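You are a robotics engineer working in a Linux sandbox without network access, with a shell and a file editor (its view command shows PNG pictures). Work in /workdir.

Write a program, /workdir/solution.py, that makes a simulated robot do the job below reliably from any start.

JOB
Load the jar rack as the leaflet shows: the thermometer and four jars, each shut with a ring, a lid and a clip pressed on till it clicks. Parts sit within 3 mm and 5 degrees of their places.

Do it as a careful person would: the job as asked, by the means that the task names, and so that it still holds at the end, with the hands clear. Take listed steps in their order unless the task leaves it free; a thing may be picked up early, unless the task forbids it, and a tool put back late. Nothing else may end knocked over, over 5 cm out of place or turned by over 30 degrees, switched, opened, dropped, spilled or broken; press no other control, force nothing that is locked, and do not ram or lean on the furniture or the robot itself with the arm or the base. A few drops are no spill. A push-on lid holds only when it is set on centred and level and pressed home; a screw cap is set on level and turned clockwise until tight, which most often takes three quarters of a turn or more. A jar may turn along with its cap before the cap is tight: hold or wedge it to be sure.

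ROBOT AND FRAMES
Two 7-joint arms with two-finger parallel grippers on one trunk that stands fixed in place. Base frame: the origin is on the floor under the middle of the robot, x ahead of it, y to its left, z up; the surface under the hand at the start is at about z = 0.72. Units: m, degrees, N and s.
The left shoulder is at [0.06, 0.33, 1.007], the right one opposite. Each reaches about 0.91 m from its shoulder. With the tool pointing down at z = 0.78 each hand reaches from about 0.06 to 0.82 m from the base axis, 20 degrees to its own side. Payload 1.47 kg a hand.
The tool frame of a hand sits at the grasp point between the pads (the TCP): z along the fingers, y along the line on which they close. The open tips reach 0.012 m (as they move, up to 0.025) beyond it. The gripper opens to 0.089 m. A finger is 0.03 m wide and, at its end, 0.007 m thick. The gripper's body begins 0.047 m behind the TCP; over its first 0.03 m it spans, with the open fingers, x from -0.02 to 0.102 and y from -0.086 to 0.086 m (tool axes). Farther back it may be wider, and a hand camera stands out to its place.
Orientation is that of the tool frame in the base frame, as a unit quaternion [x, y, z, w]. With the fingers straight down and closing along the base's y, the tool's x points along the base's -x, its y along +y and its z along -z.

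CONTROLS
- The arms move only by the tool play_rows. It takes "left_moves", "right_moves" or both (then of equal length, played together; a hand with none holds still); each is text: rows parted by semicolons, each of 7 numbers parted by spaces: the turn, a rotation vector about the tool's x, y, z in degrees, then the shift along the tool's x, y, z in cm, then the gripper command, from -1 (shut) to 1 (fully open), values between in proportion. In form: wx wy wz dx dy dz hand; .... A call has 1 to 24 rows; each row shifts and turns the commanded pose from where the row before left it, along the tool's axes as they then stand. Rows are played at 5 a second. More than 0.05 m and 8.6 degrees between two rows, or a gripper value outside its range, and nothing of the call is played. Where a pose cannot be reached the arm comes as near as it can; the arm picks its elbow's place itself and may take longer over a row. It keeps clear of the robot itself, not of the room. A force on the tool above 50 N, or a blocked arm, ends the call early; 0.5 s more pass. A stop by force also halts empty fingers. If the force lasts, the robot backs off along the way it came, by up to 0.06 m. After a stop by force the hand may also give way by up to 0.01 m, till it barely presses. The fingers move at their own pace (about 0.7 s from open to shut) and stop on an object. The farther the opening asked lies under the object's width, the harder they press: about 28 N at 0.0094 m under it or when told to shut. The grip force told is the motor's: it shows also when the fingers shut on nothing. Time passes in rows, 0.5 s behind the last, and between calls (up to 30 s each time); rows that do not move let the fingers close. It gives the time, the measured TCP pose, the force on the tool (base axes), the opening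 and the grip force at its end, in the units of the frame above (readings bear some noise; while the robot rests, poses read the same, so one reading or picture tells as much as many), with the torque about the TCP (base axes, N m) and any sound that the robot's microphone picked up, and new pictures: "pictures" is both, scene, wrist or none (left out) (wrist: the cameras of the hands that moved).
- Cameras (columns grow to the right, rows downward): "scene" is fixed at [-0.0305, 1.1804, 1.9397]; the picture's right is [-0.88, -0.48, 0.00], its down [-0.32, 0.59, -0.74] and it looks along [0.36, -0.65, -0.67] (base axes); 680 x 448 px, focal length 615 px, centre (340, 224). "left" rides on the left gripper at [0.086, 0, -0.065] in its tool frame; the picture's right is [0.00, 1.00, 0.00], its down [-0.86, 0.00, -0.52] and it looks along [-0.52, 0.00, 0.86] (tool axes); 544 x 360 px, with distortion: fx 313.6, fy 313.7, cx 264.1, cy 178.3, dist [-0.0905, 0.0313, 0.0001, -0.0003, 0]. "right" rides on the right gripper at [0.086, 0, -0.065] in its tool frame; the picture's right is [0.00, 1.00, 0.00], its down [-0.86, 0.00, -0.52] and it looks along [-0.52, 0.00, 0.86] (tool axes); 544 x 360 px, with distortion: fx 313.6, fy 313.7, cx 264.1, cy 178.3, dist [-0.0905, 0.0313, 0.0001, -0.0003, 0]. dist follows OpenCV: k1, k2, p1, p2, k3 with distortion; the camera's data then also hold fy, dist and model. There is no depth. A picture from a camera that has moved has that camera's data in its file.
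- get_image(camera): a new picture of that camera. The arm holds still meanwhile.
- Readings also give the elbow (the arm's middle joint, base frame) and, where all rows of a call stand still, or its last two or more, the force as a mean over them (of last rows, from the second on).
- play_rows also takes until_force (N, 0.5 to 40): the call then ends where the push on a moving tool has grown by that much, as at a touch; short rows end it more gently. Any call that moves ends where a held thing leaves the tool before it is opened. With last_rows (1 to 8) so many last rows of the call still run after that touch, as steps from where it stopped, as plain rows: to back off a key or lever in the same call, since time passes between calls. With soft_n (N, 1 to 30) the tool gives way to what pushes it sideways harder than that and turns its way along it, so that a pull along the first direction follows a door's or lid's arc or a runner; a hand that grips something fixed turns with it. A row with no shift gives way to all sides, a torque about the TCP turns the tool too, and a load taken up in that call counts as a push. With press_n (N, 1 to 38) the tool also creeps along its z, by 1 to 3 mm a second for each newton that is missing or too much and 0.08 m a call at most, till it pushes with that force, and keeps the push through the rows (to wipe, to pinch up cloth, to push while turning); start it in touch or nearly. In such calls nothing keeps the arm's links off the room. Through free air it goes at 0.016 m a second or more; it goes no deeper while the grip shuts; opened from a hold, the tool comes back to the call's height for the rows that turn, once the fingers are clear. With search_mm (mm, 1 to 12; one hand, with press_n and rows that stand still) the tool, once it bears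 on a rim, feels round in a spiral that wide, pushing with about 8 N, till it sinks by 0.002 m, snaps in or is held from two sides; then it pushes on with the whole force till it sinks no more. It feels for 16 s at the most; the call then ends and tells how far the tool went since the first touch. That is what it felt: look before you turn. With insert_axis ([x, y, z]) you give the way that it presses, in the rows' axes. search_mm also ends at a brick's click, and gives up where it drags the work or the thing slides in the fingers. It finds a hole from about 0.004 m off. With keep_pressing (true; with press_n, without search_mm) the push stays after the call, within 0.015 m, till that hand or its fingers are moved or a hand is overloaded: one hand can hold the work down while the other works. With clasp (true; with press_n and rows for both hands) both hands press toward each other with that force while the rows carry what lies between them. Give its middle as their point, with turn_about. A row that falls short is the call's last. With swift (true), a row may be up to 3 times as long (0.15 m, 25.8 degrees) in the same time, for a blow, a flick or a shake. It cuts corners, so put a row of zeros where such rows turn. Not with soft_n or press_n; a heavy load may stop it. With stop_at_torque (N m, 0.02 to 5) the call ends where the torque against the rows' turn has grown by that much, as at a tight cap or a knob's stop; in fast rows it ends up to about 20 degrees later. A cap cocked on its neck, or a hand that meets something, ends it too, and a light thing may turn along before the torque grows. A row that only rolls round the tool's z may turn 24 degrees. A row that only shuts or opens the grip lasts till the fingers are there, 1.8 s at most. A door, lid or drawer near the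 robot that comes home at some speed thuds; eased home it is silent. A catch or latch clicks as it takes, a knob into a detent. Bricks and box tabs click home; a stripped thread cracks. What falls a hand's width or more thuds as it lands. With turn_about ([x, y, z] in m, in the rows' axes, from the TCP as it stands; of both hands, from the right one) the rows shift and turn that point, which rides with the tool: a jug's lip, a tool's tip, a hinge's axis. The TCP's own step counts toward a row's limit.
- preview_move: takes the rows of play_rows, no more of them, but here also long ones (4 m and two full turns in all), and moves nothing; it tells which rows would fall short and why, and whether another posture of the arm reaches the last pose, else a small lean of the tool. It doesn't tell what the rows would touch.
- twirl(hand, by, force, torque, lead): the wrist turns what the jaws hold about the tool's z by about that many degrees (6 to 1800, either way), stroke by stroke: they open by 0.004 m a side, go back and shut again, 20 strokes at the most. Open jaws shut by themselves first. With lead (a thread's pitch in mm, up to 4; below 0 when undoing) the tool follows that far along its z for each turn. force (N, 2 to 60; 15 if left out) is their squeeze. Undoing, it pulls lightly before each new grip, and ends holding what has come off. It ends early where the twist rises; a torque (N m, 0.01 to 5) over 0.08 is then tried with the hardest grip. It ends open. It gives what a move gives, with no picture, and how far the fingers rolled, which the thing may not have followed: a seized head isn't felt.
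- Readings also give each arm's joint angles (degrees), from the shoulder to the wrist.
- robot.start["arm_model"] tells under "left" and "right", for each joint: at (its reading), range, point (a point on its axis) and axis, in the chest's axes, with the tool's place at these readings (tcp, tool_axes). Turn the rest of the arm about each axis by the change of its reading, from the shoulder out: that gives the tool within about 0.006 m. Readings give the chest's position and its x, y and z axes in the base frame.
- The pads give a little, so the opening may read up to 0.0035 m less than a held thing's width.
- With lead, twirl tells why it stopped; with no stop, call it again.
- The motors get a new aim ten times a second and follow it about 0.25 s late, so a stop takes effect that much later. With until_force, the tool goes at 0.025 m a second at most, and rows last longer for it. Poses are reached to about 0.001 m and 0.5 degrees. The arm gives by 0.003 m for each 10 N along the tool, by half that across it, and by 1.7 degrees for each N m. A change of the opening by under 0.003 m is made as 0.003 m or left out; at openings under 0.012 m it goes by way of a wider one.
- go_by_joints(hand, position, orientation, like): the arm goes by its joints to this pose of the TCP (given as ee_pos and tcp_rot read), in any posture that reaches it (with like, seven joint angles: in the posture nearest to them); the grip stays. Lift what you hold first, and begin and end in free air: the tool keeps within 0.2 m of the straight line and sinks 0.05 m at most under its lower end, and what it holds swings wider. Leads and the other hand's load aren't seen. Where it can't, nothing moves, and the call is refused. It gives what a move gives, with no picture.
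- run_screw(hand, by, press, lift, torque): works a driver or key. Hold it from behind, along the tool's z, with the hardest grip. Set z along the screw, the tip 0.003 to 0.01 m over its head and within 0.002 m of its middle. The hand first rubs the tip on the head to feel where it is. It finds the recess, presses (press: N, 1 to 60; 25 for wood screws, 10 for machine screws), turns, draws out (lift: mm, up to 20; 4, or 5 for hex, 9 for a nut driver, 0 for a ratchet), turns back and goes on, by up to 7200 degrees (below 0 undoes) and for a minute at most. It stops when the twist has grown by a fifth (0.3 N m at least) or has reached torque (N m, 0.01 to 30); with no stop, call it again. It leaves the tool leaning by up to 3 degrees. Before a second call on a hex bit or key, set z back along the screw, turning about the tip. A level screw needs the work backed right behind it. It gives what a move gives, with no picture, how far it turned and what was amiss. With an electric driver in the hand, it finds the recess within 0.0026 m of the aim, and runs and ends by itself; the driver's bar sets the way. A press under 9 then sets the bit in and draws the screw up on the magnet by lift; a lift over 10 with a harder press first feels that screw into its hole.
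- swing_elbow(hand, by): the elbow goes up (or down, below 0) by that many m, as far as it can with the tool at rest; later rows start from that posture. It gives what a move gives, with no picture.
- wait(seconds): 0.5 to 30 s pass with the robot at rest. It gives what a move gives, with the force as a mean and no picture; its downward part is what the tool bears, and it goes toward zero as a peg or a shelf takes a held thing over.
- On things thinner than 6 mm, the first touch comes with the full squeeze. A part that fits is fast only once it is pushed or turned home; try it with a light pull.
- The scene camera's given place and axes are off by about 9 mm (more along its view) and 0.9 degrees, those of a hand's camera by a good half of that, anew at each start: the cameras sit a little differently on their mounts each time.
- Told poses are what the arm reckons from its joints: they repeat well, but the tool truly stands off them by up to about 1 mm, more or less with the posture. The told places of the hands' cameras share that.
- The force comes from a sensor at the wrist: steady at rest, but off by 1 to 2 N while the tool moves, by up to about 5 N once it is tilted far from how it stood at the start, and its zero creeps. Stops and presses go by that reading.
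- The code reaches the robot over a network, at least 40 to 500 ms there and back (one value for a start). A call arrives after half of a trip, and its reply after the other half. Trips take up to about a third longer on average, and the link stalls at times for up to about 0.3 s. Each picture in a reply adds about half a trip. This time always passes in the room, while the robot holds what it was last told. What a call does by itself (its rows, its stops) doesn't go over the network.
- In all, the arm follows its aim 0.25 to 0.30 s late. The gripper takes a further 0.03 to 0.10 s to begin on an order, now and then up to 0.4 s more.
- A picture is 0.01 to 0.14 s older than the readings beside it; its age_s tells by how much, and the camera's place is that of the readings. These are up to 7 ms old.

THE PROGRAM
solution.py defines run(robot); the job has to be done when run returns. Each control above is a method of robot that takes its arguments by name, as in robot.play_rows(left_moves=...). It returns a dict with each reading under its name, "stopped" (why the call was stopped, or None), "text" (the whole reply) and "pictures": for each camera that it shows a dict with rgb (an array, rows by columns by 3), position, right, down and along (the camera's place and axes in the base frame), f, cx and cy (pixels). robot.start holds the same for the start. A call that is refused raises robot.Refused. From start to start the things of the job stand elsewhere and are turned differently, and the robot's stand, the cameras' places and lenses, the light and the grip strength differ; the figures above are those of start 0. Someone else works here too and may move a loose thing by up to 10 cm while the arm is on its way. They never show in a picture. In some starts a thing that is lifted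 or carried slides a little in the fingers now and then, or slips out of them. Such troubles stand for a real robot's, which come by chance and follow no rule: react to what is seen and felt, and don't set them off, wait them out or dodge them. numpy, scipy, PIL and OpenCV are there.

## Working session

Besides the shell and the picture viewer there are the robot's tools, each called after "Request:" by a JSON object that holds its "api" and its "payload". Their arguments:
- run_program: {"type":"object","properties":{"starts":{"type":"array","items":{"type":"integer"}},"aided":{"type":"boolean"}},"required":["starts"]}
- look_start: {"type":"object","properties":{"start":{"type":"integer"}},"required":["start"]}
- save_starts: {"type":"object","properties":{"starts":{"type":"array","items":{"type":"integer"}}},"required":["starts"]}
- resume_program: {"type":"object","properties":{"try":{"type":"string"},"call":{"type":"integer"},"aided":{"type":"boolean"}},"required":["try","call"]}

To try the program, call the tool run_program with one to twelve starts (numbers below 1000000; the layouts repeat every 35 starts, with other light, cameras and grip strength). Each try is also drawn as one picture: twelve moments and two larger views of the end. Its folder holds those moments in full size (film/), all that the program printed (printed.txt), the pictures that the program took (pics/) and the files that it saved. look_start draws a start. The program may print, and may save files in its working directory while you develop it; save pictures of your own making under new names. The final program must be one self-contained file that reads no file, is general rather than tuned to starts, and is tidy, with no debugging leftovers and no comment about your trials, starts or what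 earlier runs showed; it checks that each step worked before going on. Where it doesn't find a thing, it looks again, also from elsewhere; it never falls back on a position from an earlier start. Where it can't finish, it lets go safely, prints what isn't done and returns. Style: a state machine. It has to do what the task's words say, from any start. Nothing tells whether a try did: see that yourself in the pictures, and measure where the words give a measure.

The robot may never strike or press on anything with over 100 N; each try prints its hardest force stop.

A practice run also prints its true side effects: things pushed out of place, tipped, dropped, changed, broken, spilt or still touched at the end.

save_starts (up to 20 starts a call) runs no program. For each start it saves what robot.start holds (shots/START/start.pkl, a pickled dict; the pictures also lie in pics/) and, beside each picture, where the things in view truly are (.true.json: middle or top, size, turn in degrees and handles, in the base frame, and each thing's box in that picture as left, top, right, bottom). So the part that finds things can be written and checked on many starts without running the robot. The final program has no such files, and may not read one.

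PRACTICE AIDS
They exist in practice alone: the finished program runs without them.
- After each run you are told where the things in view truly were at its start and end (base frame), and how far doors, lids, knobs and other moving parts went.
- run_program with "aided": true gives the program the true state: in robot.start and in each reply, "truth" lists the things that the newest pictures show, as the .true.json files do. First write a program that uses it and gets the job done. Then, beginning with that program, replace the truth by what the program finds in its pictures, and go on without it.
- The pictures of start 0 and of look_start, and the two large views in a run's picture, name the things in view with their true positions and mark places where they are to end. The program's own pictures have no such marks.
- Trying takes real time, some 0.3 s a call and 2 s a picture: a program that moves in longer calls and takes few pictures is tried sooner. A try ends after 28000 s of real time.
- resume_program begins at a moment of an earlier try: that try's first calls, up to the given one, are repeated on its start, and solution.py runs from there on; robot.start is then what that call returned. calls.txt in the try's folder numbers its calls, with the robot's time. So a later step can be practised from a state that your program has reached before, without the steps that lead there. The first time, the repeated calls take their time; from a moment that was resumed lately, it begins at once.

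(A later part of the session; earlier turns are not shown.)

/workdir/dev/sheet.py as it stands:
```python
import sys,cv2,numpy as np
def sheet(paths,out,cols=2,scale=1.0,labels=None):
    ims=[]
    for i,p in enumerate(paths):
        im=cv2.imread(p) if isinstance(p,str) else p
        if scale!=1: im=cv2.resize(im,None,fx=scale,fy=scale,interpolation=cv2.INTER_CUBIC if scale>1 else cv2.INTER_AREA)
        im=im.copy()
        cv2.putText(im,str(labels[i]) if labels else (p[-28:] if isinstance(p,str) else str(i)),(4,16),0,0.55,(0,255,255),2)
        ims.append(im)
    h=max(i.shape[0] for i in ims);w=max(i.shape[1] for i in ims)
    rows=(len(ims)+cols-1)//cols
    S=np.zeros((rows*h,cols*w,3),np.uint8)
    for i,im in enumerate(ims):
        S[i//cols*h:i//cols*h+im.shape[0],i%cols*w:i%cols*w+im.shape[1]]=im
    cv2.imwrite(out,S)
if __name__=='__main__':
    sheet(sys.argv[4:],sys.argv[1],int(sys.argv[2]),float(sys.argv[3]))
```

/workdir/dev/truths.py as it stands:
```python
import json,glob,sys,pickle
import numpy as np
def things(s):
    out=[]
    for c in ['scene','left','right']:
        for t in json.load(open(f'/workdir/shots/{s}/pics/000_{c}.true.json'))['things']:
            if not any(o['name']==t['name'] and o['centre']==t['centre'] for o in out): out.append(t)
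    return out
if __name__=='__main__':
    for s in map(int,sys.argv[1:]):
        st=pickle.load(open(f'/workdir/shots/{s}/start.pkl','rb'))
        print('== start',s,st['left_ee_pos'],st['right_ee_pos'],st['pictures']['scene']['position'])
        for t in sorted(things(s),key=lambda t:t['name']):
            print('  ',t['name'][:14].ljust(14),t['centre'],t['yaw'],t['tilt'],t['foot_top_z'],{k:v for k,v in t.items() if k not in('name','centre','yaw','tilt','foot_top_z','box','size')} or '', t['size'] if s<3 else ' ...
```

View /workdir/out/a.png

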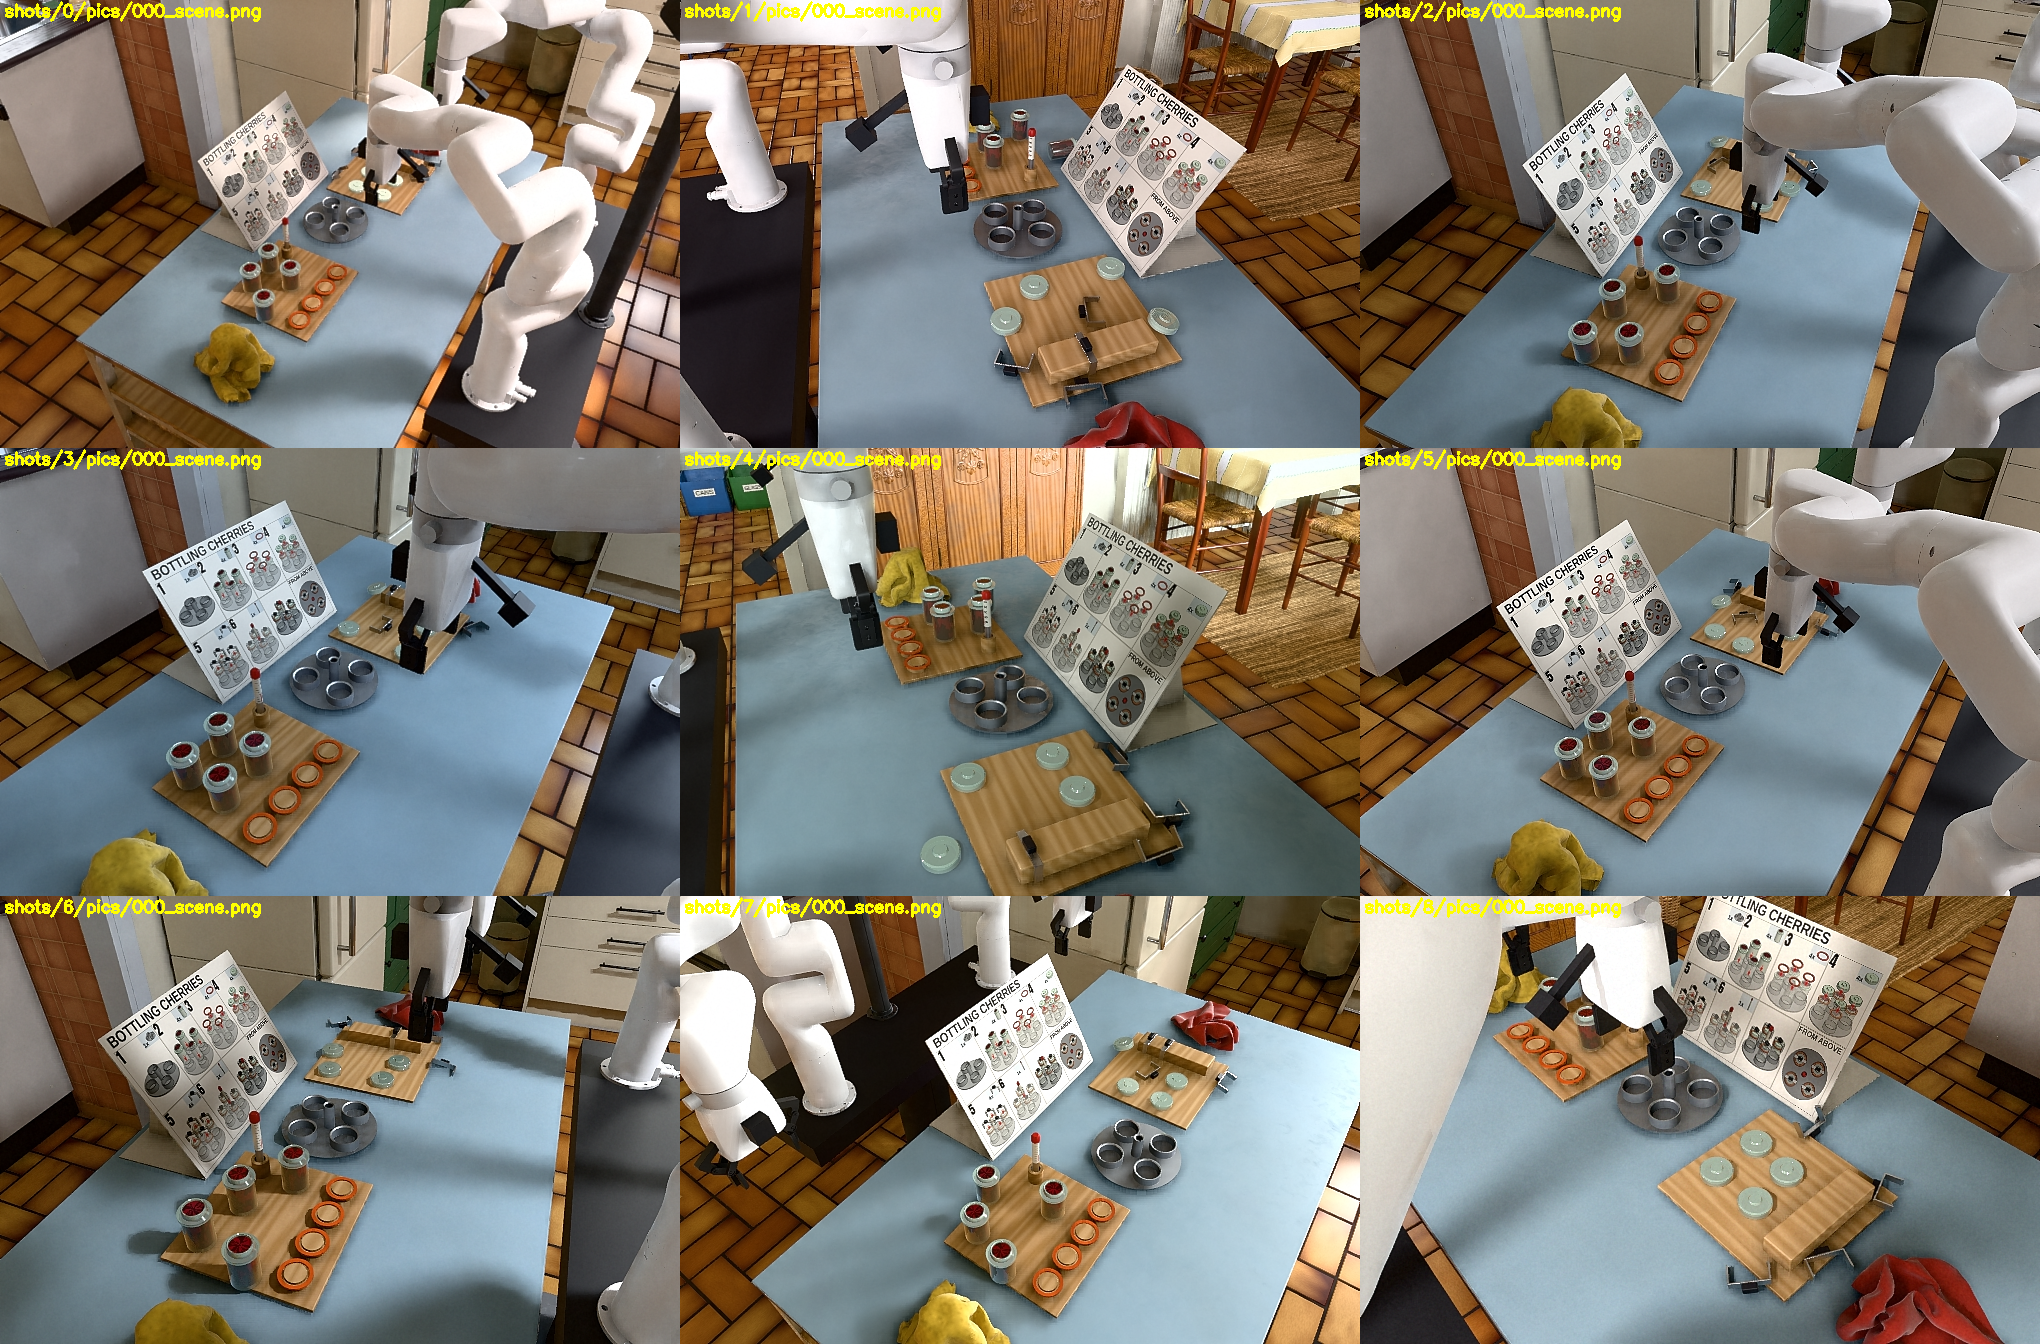

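View /workdir/out/b.png

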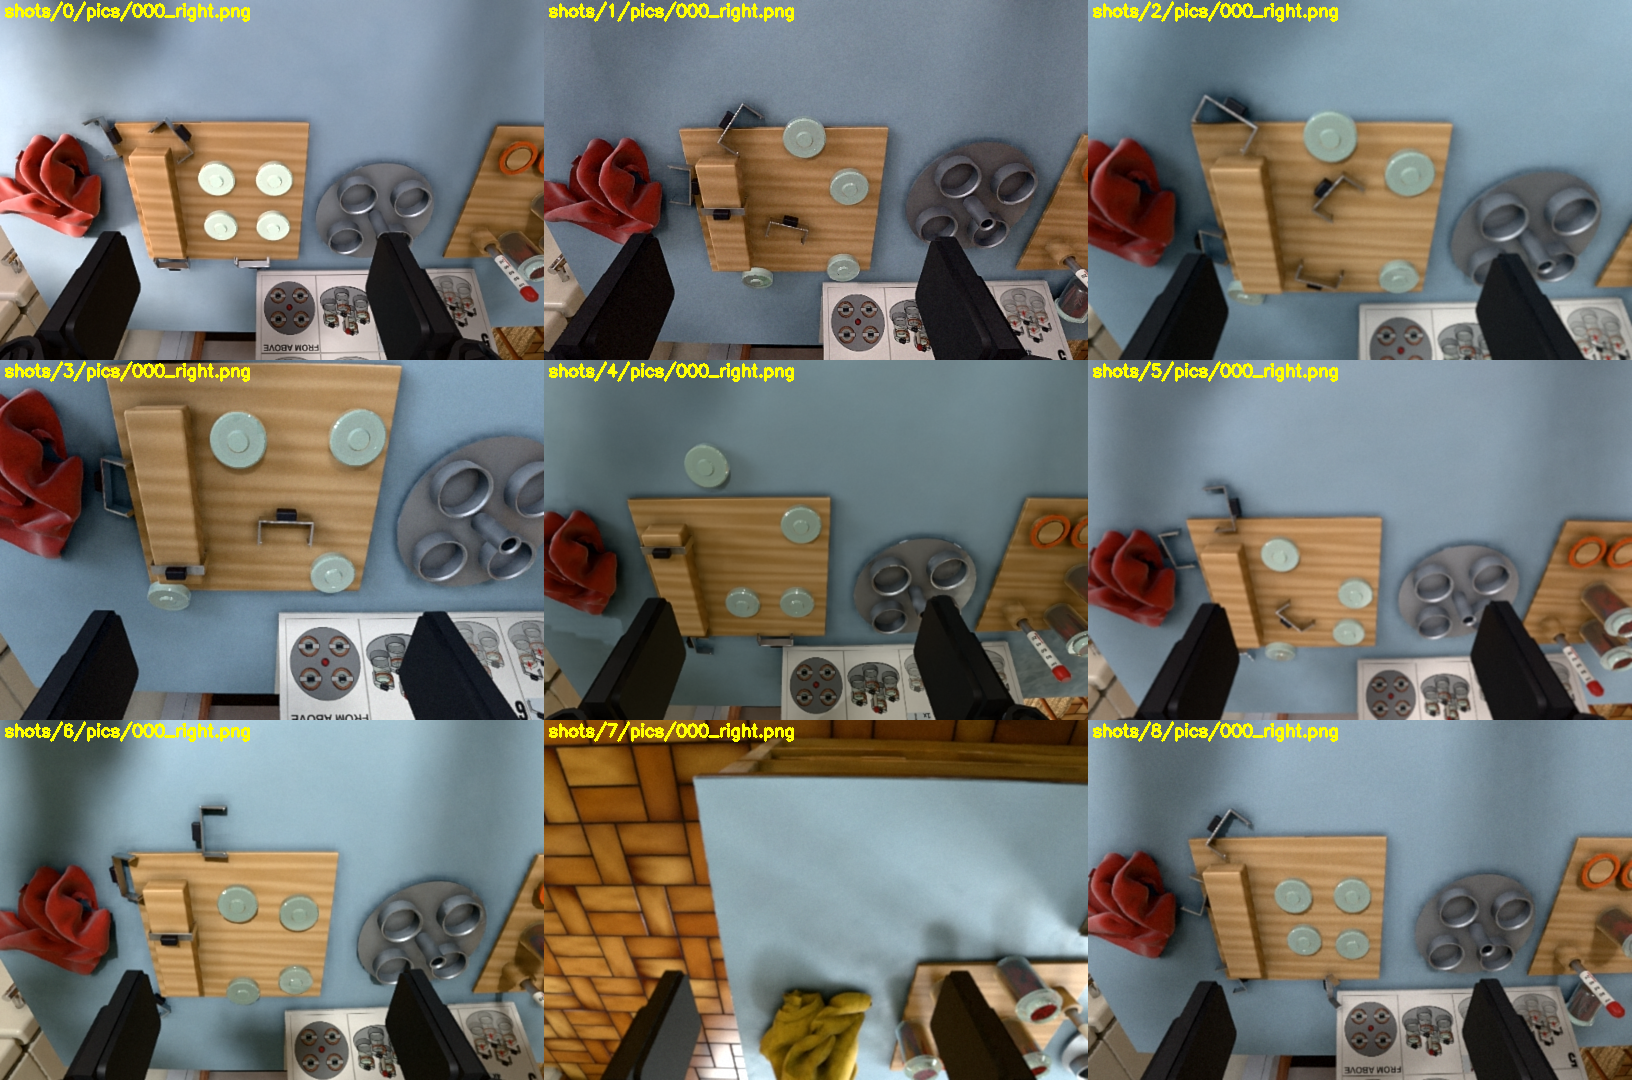

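```bash
cd /workdir; python3 - <<'E'
import pickle,numpy as np
for s in range(40):
    st=pickle.load(open(f'/workdir/shots/{s}/start.pkl','rb'))
    print(s,st['left_ee_pos'],np.round(st['left_tcp_rot'],2),st['right_ee_pos'],np.round(st['right_tcp_rot'],2),st['chest position'],np.round(st['chest axes'][0],2),st['pictures']['scene']['position'],st['pictures']['scene']['f'],st['pictures']['left']['f'],st['pictures']['left']['rgb'].shape)
E
python3 dev/truths.py 7
python3 dev/sheet.py out/a.png 3 1 shots/{9,10,11,12,13,14,15,16,17}/pics/000_scene.png
```

```text
0 [0.4371, 0.1525, 1.0405] [0. 1. 0. 0.] [0.4211, -0.1914, 1.0592] [0. 1. 0. 0.] [-0.0001, 0.0, 1.0071] [ 1. -0.  0.] [-0.0305  1.1804  1.9397] 615.4 313.6 (360, 544, 3)
1 [0.4791, 0.2359, 1.0055] [0. 1. 0. 0.] [0.4229, -0.1873, 1.0369] [0. 1. 0. 0.] [-0.0001, 0.0001, 1.007] [ 1. -0.  0.] [ 0.3602 -0.6926  1.3672] 469.9 313.6 (360, 544, 3)
2 [0.4465, 0.1209, 1.0077] [0. 1. 0. 0.] [0.4596, -0.279, 0.9685] [0. 1. 0. 0.] [0.0001, 0.0001, 1.0069] [ 1. -0.  0.] [0.2042 0.9144 1.6978] 615.4 313.6 (360, 544, 3)
3 [0.4244, 0.1844, 1.0592] [0. 1. 0. 0.] [0.6166, -0.2477, 0.9845] [ 0.  1. -0.  0.] [0.0, 0.0, 1.007] [ 1. -0.  0.] [0.25   0.6655 1.4332] 484.8 313.6 (360, 544, 3)
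4 [0.4286, 0.1759, 1.0382] [0. 1. 0. 0.] [0.4119, -0.2113, 1.032] [0. 1. 0. 0.] [-0.0, 0.0002, 1.0069] [ 1. -0.  0.] [ 0.3516 -0.8419  1.3445] 558.7 313.6 (360, 544, 3)
5 [0.4377, 0.1509, 1.0537] [0. 1. 0. 0.] [0.4315, -0.167, 1.0361] [0. 1. 0. 0.] [0.0002, 0.0001, 1.007] [ 1. -0.  0.] [0.1422 0.8843 1.6758] 615.4 313.6 (360, 544, 3)
6 [0.4257, 0.1812, 1.0629] [0. 1. 0. 0.] [0.4317, -0.1658, 1.0247] [0. 1. 0. 0.] [-0.0002, 0.0, 1.0069] [ 1. -0.  0.] [0.2932 0.84   1.4045] 532.9 313.6 (360, 544, 3)
7 [0.4355, 0.1565, 1.0482] [0. 1. 0. 0.] [0.3438, -0.612, 0.9753] [-0.  1.  0.  0.] [0.0001, 0.0001, 1.007] [1. 0. 0.] [ 0.9995 -0.8046  1.6106] 527.0 313.6 (360, 544, 3)
8 [0.4579, 0.1979, 1.0358] [0. 1. 0. 0.] [0.4452, -0.1259, 1.0617] [0. 1. 0. 0.] [-0.0001, -0.0001, 1.007] [ 1. -0.  0.] [ 0.1571 -0.571   1.4462] 589.7 313.6 (360, 544, 3)
9 [0.4617, 0.1858, 1.0359] [0. 1. 0. 0.] [0.5784, -0.218, 0.9692] [0. 1. 0. 0.] [-0.0002, -0.0, 1.0069] [ 1. -0.  0.] [0.365  0.1095 1.7962] 570.3 313.6 (360, 544, 3)
10 [0.549, 0.3552, 0.9758] [-0.  1. -0.  0.] [0.4377, -0.1496, 1.0246] [0. 1. 0. 0.] [-0.0001, -0.0001, 1.0069] [ 1. -0.  0.] [ 0.0039 -0.716   2.2698] 615.4 313.6 (360, 544, 3)
11 [0.3922, 0.2455, 1.073] [0. 1. 0. 0.] [0.4962, -0.0987, 0.9992] [0. 1. 0. 0.] [-0.0001, 0.0001, 1.0069] [ 1. -0.  0.] [0.1571 0.7189 1.4031] 555.5 313.6 (360, 544, 3)
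12 [0.4452, 0.1284, 0.9785] [0. 1. 0. 0.] [0.4223, -0.1889, 1.0389] [0. 1. 0. 0.] [0.0002, 0.0, 1.0069] [ 1. -0.  0.] [0.3068 0.6962 1.3704] 479.0 313.6 (360, 544, 3)
13 [0.4288, 0.1739, 1.0222] [ 0.  1.  0. -0.] [0.4272, -0.1782, 1.0227] [0. 1. 0. 0.] [-0.0, 0.0002, 1.007] [ 1. -0.  0.] [ 0.3408 -0.4569  1.6771] 477.1 313.6 (360, 544, 3)
14 [0.4113, 0.2123, 1.0197] [0. 1. 0. 0.] [0.4312, -0.168, 1.0202] [0. 1. 0. 0.] [-0.0001, 0.0002, 1.0072] [ 1. -0.  0.] [ 0.0832 -0.5621  1.9022] 615.4 313.6 (360, 544, 3)
15 [0.4793, 0.2374, 1.0033] [-0.  1. -0.  0.] [0.5468, -0.1785, 0.9643] [0. 1. 0. 0.] [-0.0, 0.0001, 1.0072] [ 1. -0.  0.] [0.2098 0.9898 1.6032] 615.4 313.6 (360, 544, 3)
16 [0.5013, 0.306, 1.0137] [0. 1. 0. 0.] [0.4449, -0.1276, 1.0295] [0. 1. 0. 0.] [0.0, -0.0, 1.007] [ 1. -0.  0.] [-0.115   0.7864  2.2788] 615.4 313.6 (360, 544, 3)
17 [0.3939, 0.2433, 1.0546] [0. 1. 0. 0.] [0.4414, -0.1385, 1.0437] [0. 1. 0. 0.] [0.0, -0.0002, 1.0069] [ 1. -0.  0.] [0.3615 0.7869 1.4596] 451.4 313.6 (360, 544, 3)
18 [0.4654, 0.2105, 1.0125] [0. 1. 0. 0.] [0.418, -0.1991, 1.0658] [0. 1. 0. 0.] [-0.0001, -0.0001, 1.0069] [ 1. -0.  0.] [0.08   0.6802 1.862 ] 615.4 313.6 (360, 544, 3)
19 [0.4697, 0.2547, 0.9898] [0. 1. 0. 0.] [0.4176, -0.2004, 1.0576] [ 0.  1. -0.  0.] [-0.0002, 0.0, 1.007] [ 1. -0.  0.] [0.4003 0.7079 1.5394] 489.5 313.6 (360, 544, 3)
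20 [0.4018, 0.2291, 1.033] [0. 1. 0. 0.] [0.5847, -0.2922, 0.9721] [0. 1. 0. 0.] [-0.0002, -0.0002, 1.0068] [ 1. -0.  0.] [0.3916 0.8629 1.3774] 551.3 313.6 (360, 544, 3)
21 [0.4365, 0.1533, 1.0395] [0. 1. 0. 0.] [0.4364, -0.1528, 1.0235] [-0.  1. -0.  0.] [-0.0, 0.0001, 1.0071] [ 1. -0.  0.] [0.3594 0.8382 1.3695] 518.8 313.6 (360, 544, 3)
22 [0.4261, 0.1786, 1.0658] [ 0.  1. -0.  0.] [0.4279, -0.1763, 1.0282] [0. 1. 0. 0.] [0.0001, -0.0, 1.0072] [ 1. -0.  0.] [ 0.3706 -0.7568  1.492 ] 497.3 313.6 (360, 544, 3)
23 [0.4589, 0.2735, 1.0331] [0. 1. 0. 0.] [0.4416, -0.1379, 1.013] [0. 1. 0. 0.] [0.0002, 0.0001, 1.0071] [ 1. -0.  0.] [ 0.0474 -0.9153  2.1811] 615.4 313.6 (360, 544, 3)
24 [0.4403, 0.1428, 1.057] [0. 1. 0. 0.] [0.3367, -0.6195, 0.9635] [0. 1. 0. 0.] [0.0001, -0.0002, 1.007] [1. 0. 0.] [1.2857 0.7738 1.7936] 602.6 313.6 (360, 544, 3)
25 [0.4536, 0.3809, 1.0233] [0. 1. 0. 0.] [0.4597, -0.0527, 0.9797] [0. 1. 0. 0.] [0.0001, 0.0001, 1.007] [ 1. -0.  0.] [ 0.1781 -0.5189  1.9137] 615.4 313.6 (360, 544, 3)
26 [0.431, 0.1684, 1.0686] [0. 1. 0. 0.] [0.5169, -0.226, 0.9938] [0. 1. 0. 0.] [-0.0001, -0.0, 1.0068] [ 1. -0.  0.] [-0.3598  1.6397  2.028 ] 615.4 313.6 (360, 544, 3)
27 [0.4326, 0.164, 1.0555] [0. 1. 0. 0.] [0.4354, -0.1576, 1.0286] [0. 1. 0. 0.] [-0.0001, 0.0001, 1.0071] [ 1. -0.  0.] [0.0642 1.0069 1.5391] 615.4 313.6 (360, 544, 3)
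28 [0.4773, 0.191, 0.9695] [0. 1. 0. 0.] [0.5409, -0.2043, 0.9889] [0. 1. 0. 0.] [0.0, 0.0, 1.007] [ 1. -0.  0.] [0.2308 0.7517 1.9108] 615.4 313.6 (360, 544, 3)
29 [0.425, 0.1829, 1.0376] [0. 1. 0. 0.] [0.4325, -0.1655, 1.0668] [0. 1. 0. 0.] [-0.0001, -0.0, 1.0069] [ 1. -0.  0.] [0.125  1.0872 1.562 ] 615.4 313.6 (360, 544, 3)
30 [0.4721, 0.2497, 0.9969] [-0.  1.  0.  0.] [0.5852, -0.2845, 0.9953] [-0.  1.  0.  0.] [0.0, -0.0, 1.007] [1. 0. 0.] [ 1.1097 -0.5066  1.6514] 475.4 313.6 (360, 544, 3)
31 [0.4265, 0.1788, 1.0087] [ 0.  1. -0.  0.] [0.4485, -0.1136, 1.026] [0. 1. 0. 0.] [-0.0001, 0.0, 1.0071] [ 1. -0.  0.] [0.1644 0.6374 1.5083] 608.9 313.6 (360, 544, 3)
32 [0.4238, 0.1878, 1.0595] [0. 1. 0. 0.] [0.4399, -0.1437, 1.0558] [0. 1. 0. 0.] [-0.0001, -0.0, 1.007] [ 1. -0.  0.] [0.3604 0.768  1.4094] 460.5 313.6 (360, 544, 3)
33 [0.5356, 0.3601, 0.9917] [0. 1. 0. 0.] [0.454, -0.0902, 0.991] [0. 1. 0. 0.] [-0.0001, -0.0001, 1.0071] [ 1. -0.  0.] [-0.1452 -0.6307  2.2366] 615.4 313.6 (360, 544, 3)
34 [0.4581, 0.4082, 1.0232] [-0.  1. -0.  0.] [0.449, -0.1146, 0.9841] [0. 1. 0. 0.] [-0.0, 0.0001, 1.0071] [ 1. -0.  0.] [-0.0214 -0.8513  2.129 ] 615.4 313.6 (360, 544, 3)
35 [0.5677, 0.1578, 0.971] [0. 1. 0. 0.] [0.4224, -0.19, 1.0184] [ 0.  1. -0.  0.] [0.0003, 0.0, 1.0071] [ 1. -0.  0.] [-0.1756 -0.77    2.207 ] 615.4 313.6 (360, 544, 3)
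36 [0.4217, 0.1907, 1.0424] [0. 1. 0. 0.] [0.4431, -0.1318, 1.059] [-0.  1.  0.  0.] [-0.0, 0.0001, 1.0069] [1. 0. 0.] [0.0871 0.5923 1.9326] 615.4 313.6 (360, 544, 3)
37 [0.5121, 0.1387, 0.9698] [0. 1. 0. 0.] [0.3752, -0.271, 1.0733] [ 0.  1. -0.  0.] [-0.0001, 0.0, 1.0069] [ 1. -0.  0.] [ 0.3203 -0.2748  1.7965] 593.4 313.6 (360, 544, 3)
38 [0.4475, 0.1196, 1.0604] [-0.  1.  0.  0.] [0.5572, -0.3497, 0.9882] [-0.  1.  0.  0.] [-0.0001, 0.0001, 1.007] [ 1. -0.  0.] [0.1077 0.6226 1.3724] 586.2 313.6 (360, 544, 3)
39 [0.4234, 0.1872, 1.0487] [-0.  1.  0.  0.] [0.4152, -0.2045, 1.0342] [0. 1. 0. 0.] [-0.0, -0.0001, 1.0071] [ 1. -0.  0.] [-0.1883  0.7522  2.1595] 615.4 313.6 (360, 544, 3)
== start 7 [0.4355, 0.1565, 1.0482] [0.3438, -0.612, 0.9753] [ 0.9995 -0.8046  1.6106]
   cherry jar     [0.682, -0.451, 0.769] 44.0 0 [0.729, 0.809]  
   cherry jar     [0.683, -0.288, 0.769] -45.0 0 [0.729, 0.809]  
   cherry jar     [0.593, -0.415, 0.769] 90.0 0 [0.729, 0.809]  
   cherry jar     [0.554, -0.332, 0.769] 113.0 0 [0.729, 0.809]  
   glass jar lid  [0.723, 0.122, 0.737] 90.0 0 [0.729, 0.745]  
   glass jar lid  [0.723, 0.207, 0.737] 90.0 0 [0.729, 0.745]  
   glass jar lid  [0.633, 0.122, 0.737] 90.0 0 [0.729, 0.745]  
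   glass jar lid  [0.542, 0.269, 0.736] 3.0 17 [0.72, 0.752]  
   jar rack       [0.748, -0.057, 0.751] -87.0 0 [0.72, 0.782]  
   preserving the [0.608, -0.24, 0.798] 90.0 0 [0.729, 0.867]  
   rubber sealing [0.763, -0.425, 0.74] 90.0 0 [0.739, 0.742]  
   rubber sealing [0.763, -0.362, 0.74] 90.0 0 [0.739, 0.742]  
   rubber sealing [0.763, -0.299, 0.74] 90.0 0 [0.739, 0.742]  
   rubber sealing [0.763, -0.236, 0.74] 90.0 0 [0.739, 0.742]  
   spring clip    [0.819, 0.28, 0.732] -90.0 73 [0.72, 0.744]  
   spring clip    [0.653, 0.202, 0.735] 77.0 90 [0.729, 0.741]  
```

View /workdir/out/a.png

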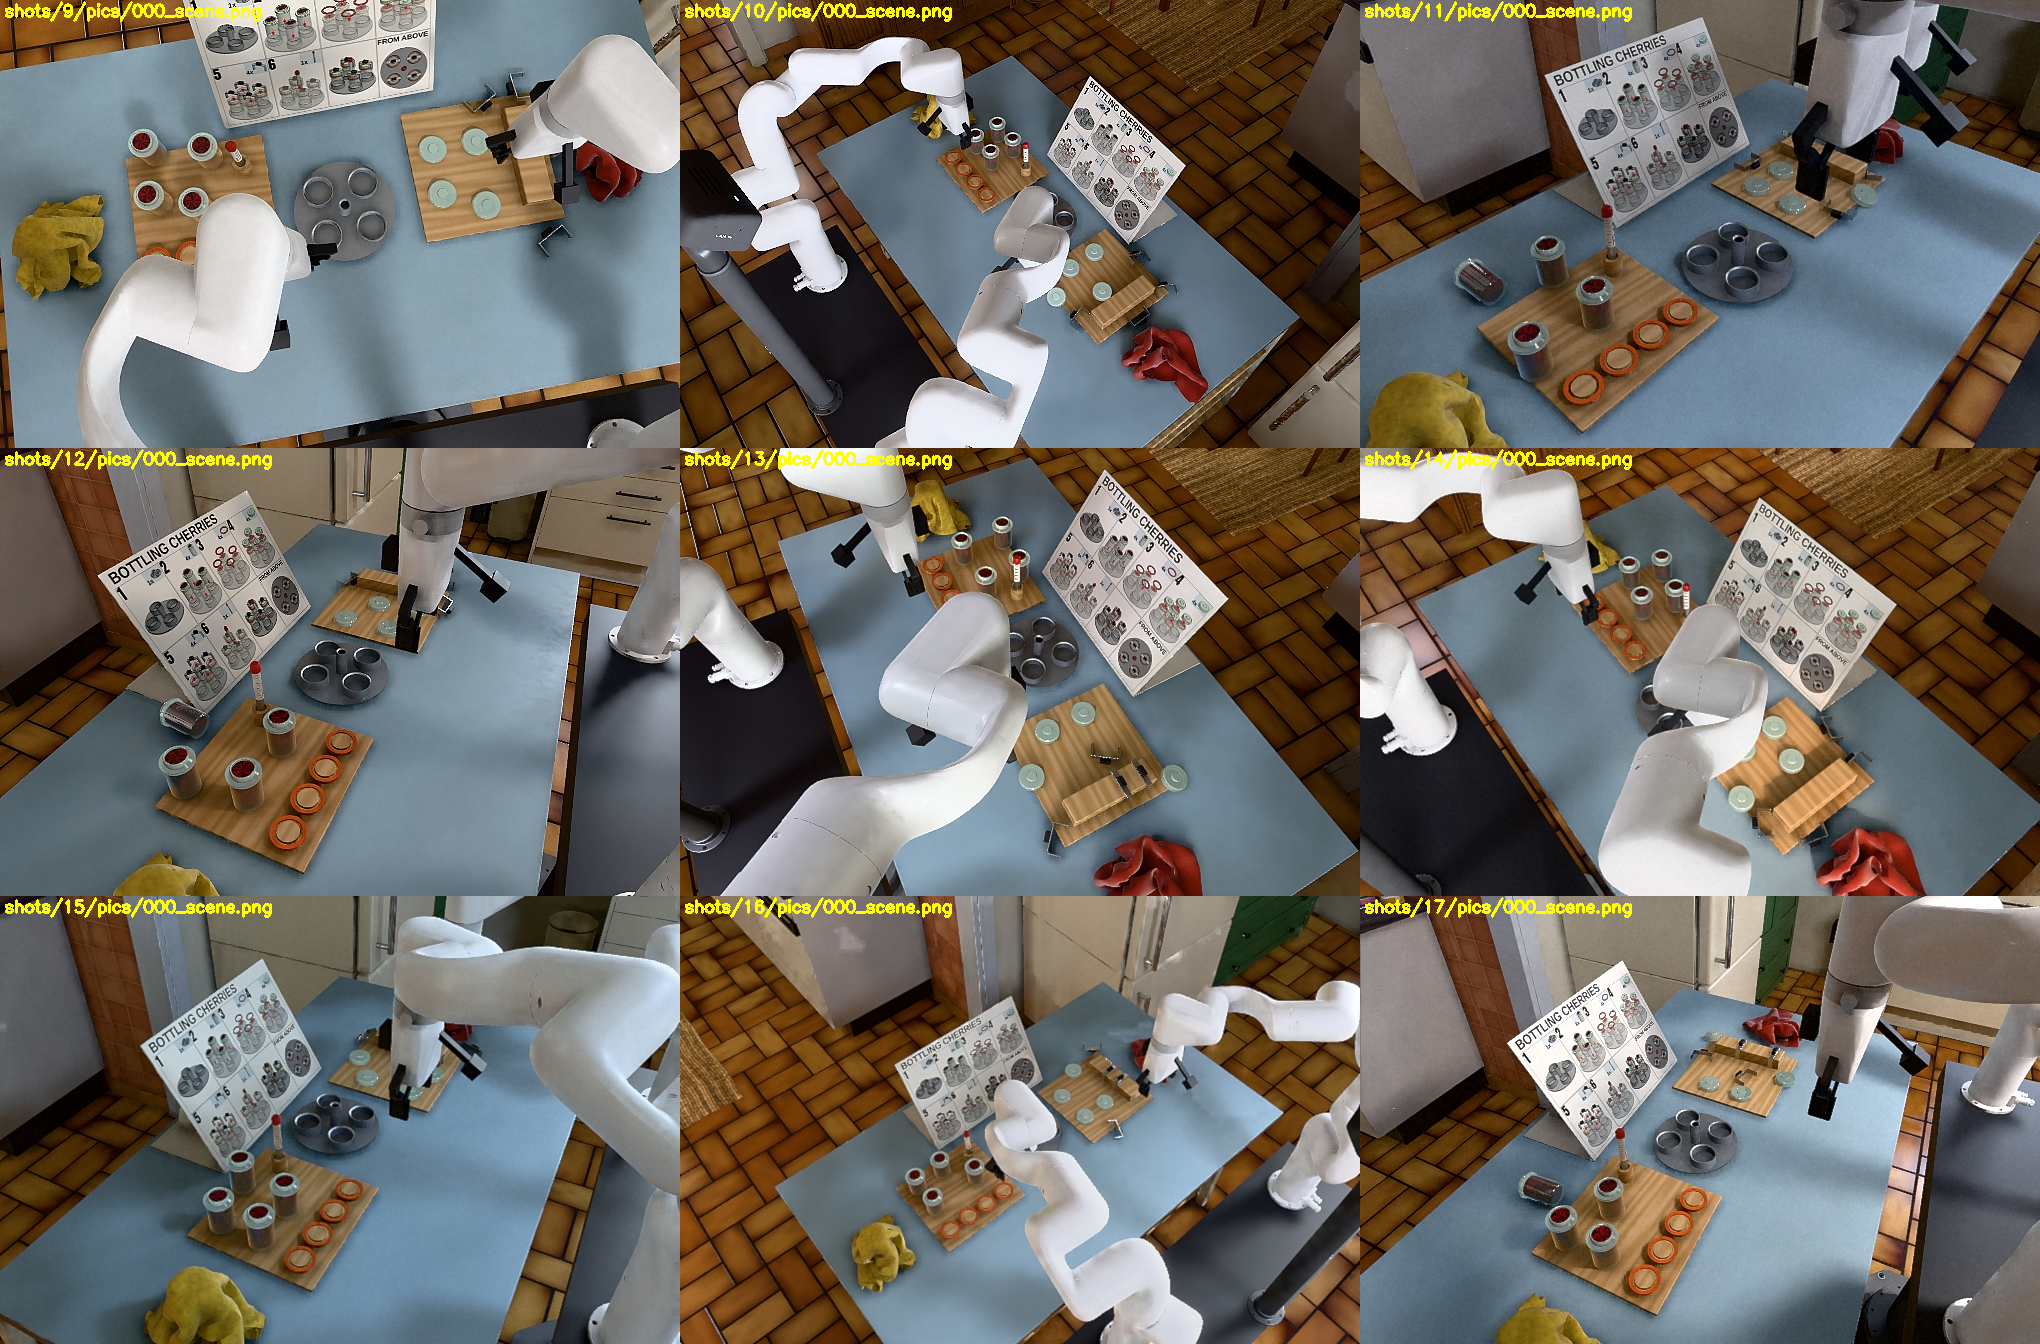

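```bash
cd /workdir; python3 dev/truths.py 0 35 36 37 24 30
python3 dev/sheet.py out/a.png 3 1 shots/{18,19,20,21,22,23,24,25,26}/pics/000_scene.png
python3 dev/sheet.py out/b.png 3 1 shots/{27,28,29,30,31,32,33,34,35}/pics/000_scene.png
```

```text
== start 0 [0.4371, 0.1525, 1.0405] [0.4211, -0.1914, 1.0592] [-0.0305  1.1804  1.9397]
   cherry jar     [0.623, 0.398, 0.769] -139.0 0 [0.729, 0.809]  [0.054, 0.054, 0.08]
   cherry jar     [0.622, 0.28, 0.769] -90.0 0 [0.729, 0.809]  [0.054, 0.054, 0.08]
   cherry jar     [0.707, 0.337, 0.769] 170.0 0 [0.729, 0.809]  [0.054, 0.054, 0.08]
   cherry jar     [0.707, 0.254, 0.769] -111.0 0 [0.729, 0.809]  [0.054, 0.054, 0.08]
   glass jar lid  [0.577, -0.172, 0.737] -90.0 0 [0.729, 0.745]  [0.054, 0.054, 0.016]
   glass jar lid  [0.577, -0.257, 0.737] -90.0 0 [0.729, 0.745]  [0.054, 0.054, 0.016]
   glass jar lid  [0.667, -0.172, 0.737] -90.0 0 [0.729, 0.745]  [0.054, 0.054, 0.016]
   glass jar lid  [0.667, -0.257, 0.737] -90.0 0 [0.729, 0.745]  [0.054, 0.054, 0.016]
   jar rack       [0.65, -0.006, 0.751] -94.0 0 [0.72, 0.782]  [0.194, 0.194, 0.062]
   preserving the [0.692, 0.19, 0.798] -90.0 0 [0.729, 0.867]  [0.018, 0.018, 0.138]
   rubber sealing [0.537, 0.375, 0.74] -90.0 0 [0.739, 0.742]  [0.054, 0.054, 0.003]
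   rubber sealing [0.537, 0.312, 0.74] -90.0 0 [0.739, 0.742]  [0.054, 0.054, 0.003]
   rubber sealing [0.537, 0.249, 0.74] -90.0 0 [0.739, 0.742]  [0.054, 0.054, 0.003]
   rubber sealing [0.537, 0.186, 0.74] -90.0 0 [0.739, 0.742]  [0.054, 0.054, 0.003]
   spring clip    [0.513, -0.31, 0.735] -145.0 90 [0.729, 0.741]  [0.061, 0.012, 0.042]
   spring clip    [0.759, -0.351, 0.733] 88.0 110 [0.72, 0.746]  [0.061, 0.012, 0.042]
== start 35 [0.5677, 0.1578, 0.971] [0.4224, -0.19, 1.0184] [-0.1756 -0.77    2.207 ]
   cherry jar     [0.623, 0.398, 0.769] -139.0 0 [0.729, 0.809]  
   cherry jar     [0.622, 0.28, 0.769] -90.0 0 [0.729, 0.809]  
   cherry jar     [0.707, 0.337, 0.769] 170.0 0 [0.729, 0.809]  
   cherry jar     [0.707, 0.254, 0.769] -111.0 0 [0.729, 0.809]  
   glass jar lid  [0.577, -0.172, 0.737] -90.0 0 [0.729, 0.745]  
   glass jar lid  [0.577, -0.257, 0.737] -90.0 0 [0.729, 0.745]  
   glass jar lid  [0.667, -0.172, 0.737] -90.0 0 [0.729, 0.745]  
   glass jar lid  [0.667, -0.257, 0.737] -90.0 0 [0.729, 0.745]  
   jar rack       [0.65, -0.006, 0.751] -94.0 0 [0.72, 0.782]  
   preserving the [0.692, 0.19, 0.798] -90.0 0 [0.729, 0.867]  
   rubber sealing [0.537, 0.375, 0.74] -90.0 0 [0.739, 0.742]  
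   rubber sealing [0.537, 0.312, 0.74] -90.0 0 [0.739, 0.742]  
   rubber sealing [0.537, 0.249, 0.74] -90.0 0 [0.739, 0.742]  
   rubber sealing [0.537, 0.186, 0.74] -90.0 0 [0.739, 0.742]  
   spring clip    [0.513, -0.31, 0.735] -145.0 90 [0.729, 0.741]  
   spring clip    [0.759, -0.351, 0.733] 88.0 110 [0.72, 0.746]  
== start 36 [0.4217, 0.1907, 1.0424] [0.4431, -0.1318, 1.059] [0.0871 0.5923 1.9326]
   cherry jar     [0.622, 0.415, 0.769] -90.0 0 [0.729, 0.809]  
   cherry jar     [0.622, 0.33, 0.769] -90.0 0 [0.729, 0.809]  
   cherry jar     [0.732, 0.453, 0.769] -142.0 0 [0.729, 0.809]  
   cherry jar     [0.815, 0.33, 0.746] -76.0 87 [0.713, 0.779]  
   glass jar lid  [0.575, -0.123, 0.737] -89.0 0 [0.729, 0.745]  
   glass jar lid  [0.502, -0.185, 0.737] -62.0 0 [0.729, 0.745]  
   glass jar lid  [0.735, -0.119, 0.737] 106.0 0 [0.729, 0.745]  
   glass jar lid  [0.766, -0.264, 0.734] -8.0 14 [0.719, 0.749]  
   jar rack       [0.603, 0.063, 0.751] -7.0 0 [0.72, 0.782]  
   preserving the [0.692, 0.24, 0.798] -90.0 0 [0.729, 0.867]  
   rubber sealing [0.537, 0.425, 0.74] -90.0 0 [0.739, 0.742]  
   rubber sealing [0.537, 0.362, 0.74] -90.0 0 [0.739, 0.742]  
   rubber sealing [0.537, 0.299, 0.74] -90.0 0 [0.739, 0.742]  
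   rubber sealing [0.537, 0.236, 0.74] -90.0 0 [0.739, 0.742]  
   spring clip    [0.489, -0.27, 0.733] -36.0 90 [0.72, 0.745]  
   spring clip    [0.6, -0.295, 0.753] -89.0 0 [0.732, 0.774]  
== start 37 [0.5121, 0.1387, 0.9698] [0.3752, -0.271, 1.0733] [ 0.3203 -0.2748  1.7965]
   cherry jar     [0.622, 0.315, 0.769] -90.0 0 [0.729, 0.809]  
   cherry jar     [0.627, 0.147, 0.769] 95.0 0 [0.729, 0.809]  
   cherry jar     [0.703, 0.346, 0.769] 131.0 0 [0.729, 0.809]  
   cherry jar     [0.707, 0.23, 0.769] -90.0 0 [0.729, 0.809]  
   glass jar lid  [0.546, -0.216, 0.737] 169.0 0 [0.729, 0.745]  
   glass jar lid  [0.503, -0.3, 0.737] -88.0 0 [0.729, 0.745]  
   glass jar lid  [0.711, -0.214, 0.737] 78.0 0 [0.729, 0.745]  
   glass jar lid  [0.751, -0.432, 0.735] 172.0 15 [0.718, 0.751]  
   jar rack       [0.645, -0.053, 0.751] 95.0 0 [0.72, 0.782]  
   preserving the [0.692, 0.14, 0.798] -90.0 0 [0.729, 0.867]  
   rubber sealing [0.537, 0.325, 0.74] -90.0 0 [0.739, 0.742]  
   rubber sealing [0.537, 0.262, 0.74] -90.0 0 [0.739, 0.742]  
   rubber sealing [0.537, 0.199, 0.74] -90.0 0 [0.739, 0.742]  
   rubber sealing [0.537, 0.136, 0.74] -90.0 0 [0.739, 0.742]  
   spring clip    [0.486, -0.401, 0.733] -122.0 105 [0.717, 0.75]  
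   spring clip    [0.658, -0.461, 0.73] -10.0 100 [0.718, 0.743]  
== start 24 [0.4403, 0.1428, 1.057] [0.3367, -0.6195, 0.9635] [1.2857 0.7738 1.7936]
   cherry jar     [0.671, -0.418, 0.769] 90.0 0 [0.729, 0.809]  
   cherry jar     [0.661, -0.315, 0.769] 18.0 0 [0.729, 0.809]  
   cherry jar     [0.578, -0.447, 0.769] 159.0 0 [0.729, 0.809]  
   cherry jar     [0.545, -0.354, 0.769] -46.0 0 [0.729, 0.809]  
   glass jar lid  [0.723, 0.122, 0.737] 90.0 0 [0.729, 0.745]  
   glass jar lid  [0.723, 0.207, 0.737] 90.0 0 [0.729, 0.745]  
   glass jar lid  [0.584, 0.114, 0.737] 55.0 0 [0.729, 0.745]  
   glass jar lid  [0.542, 0.201, 0.736] 7.0 17 [0.719, 0.752]  
   jar rack       [0.697, -0.064, 0.751] 94.0 0 [0.72, 0.782]  
   preserving the [0.601, -0.243, 0.798] 90.0 0 [0.729, 0.867]  
   rubber sealing [0.756, -0.428, 0.74] 90.0 0 [0.739, 0.742]  
   rubber sealing [0.756, -0.365, 0.74] 90.0 0 [0.739, 0.742]  
   rubber sealing [0.756, -0.302, 0.74] 90.0 0 [0.739, 0.742]  
   rubber sealing [0.756, -0.239, 0.74] 90.0 0 [0.739, 0.742]  
   spring clip    [0.79, 0.248, 0.735] -144.0 90 [0.729, 0.741]  
   spring clip    [0.765, 0.359, 0.732] -82.0 88 [0.72, 0.745]  
== start 30 [0.4721, 0.2497, 0.9969] [0.5852, -0.2845, 0.9953] [ 1.1097 -0.5066  1.6514]
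   cherry jar     [0.672, -0.44, 0.769] -172.0 0 [0.729, 0.809]  
   cherry jar     [0.688, -0.283, 0.769] -91.0 0 [0.729, 0.809]  
   cherry jar     [0.557, -0.425, 0.769] 116.0 0 [0.729, 0.809]  
   cherry jar     [0.605, -0.334, 0.769] 24.0 0 [0.729, 0.809]  
   glass jar lid  [0.723, 0.122, 0.737] 90.0 0 [0.729, 0.745]  
   glass jar lid  [0.844, 0.242, 0.728] -94.0 0 [0.72, 0.736]  
   glass jar lid  [0.633, 0.122, 0.737] 90.0 0 [0.729, 0.745]  
   glass jar lid  [0.538, 0.35, 0.733] -55.0 11 [0.719, 0.747]  
   jar rack       [0.671, -0.073, 0.751] 94.0 0 [0.72, 0.782]  
   preserving the [0.608, -0.24, 0.798] 90.0 0 [0.729, 0.867]  
   rubber sealing [0.763, -0.425, 0.74] 90.0 0 [0.739, 0.742]  
   rubber sealing [0.763, -0.362, 0.74] 90.0 0 [0.739, 0.742]  
   rubber sealing [0.763, -0.299, 0.74] 90.0 0 [0.739, 0.742]  
   rubber sealing [0.763, -0.236, 0.74] 90.0 0 [0.739, 0.742]  
   spring clip    [0.771, 0.204, 0.735] 57.0 90 [0.729, 0.741]  
   spring clip    [0.597, 0.245, 0.735] -173.0 90 [0.729, 0.741]  
```

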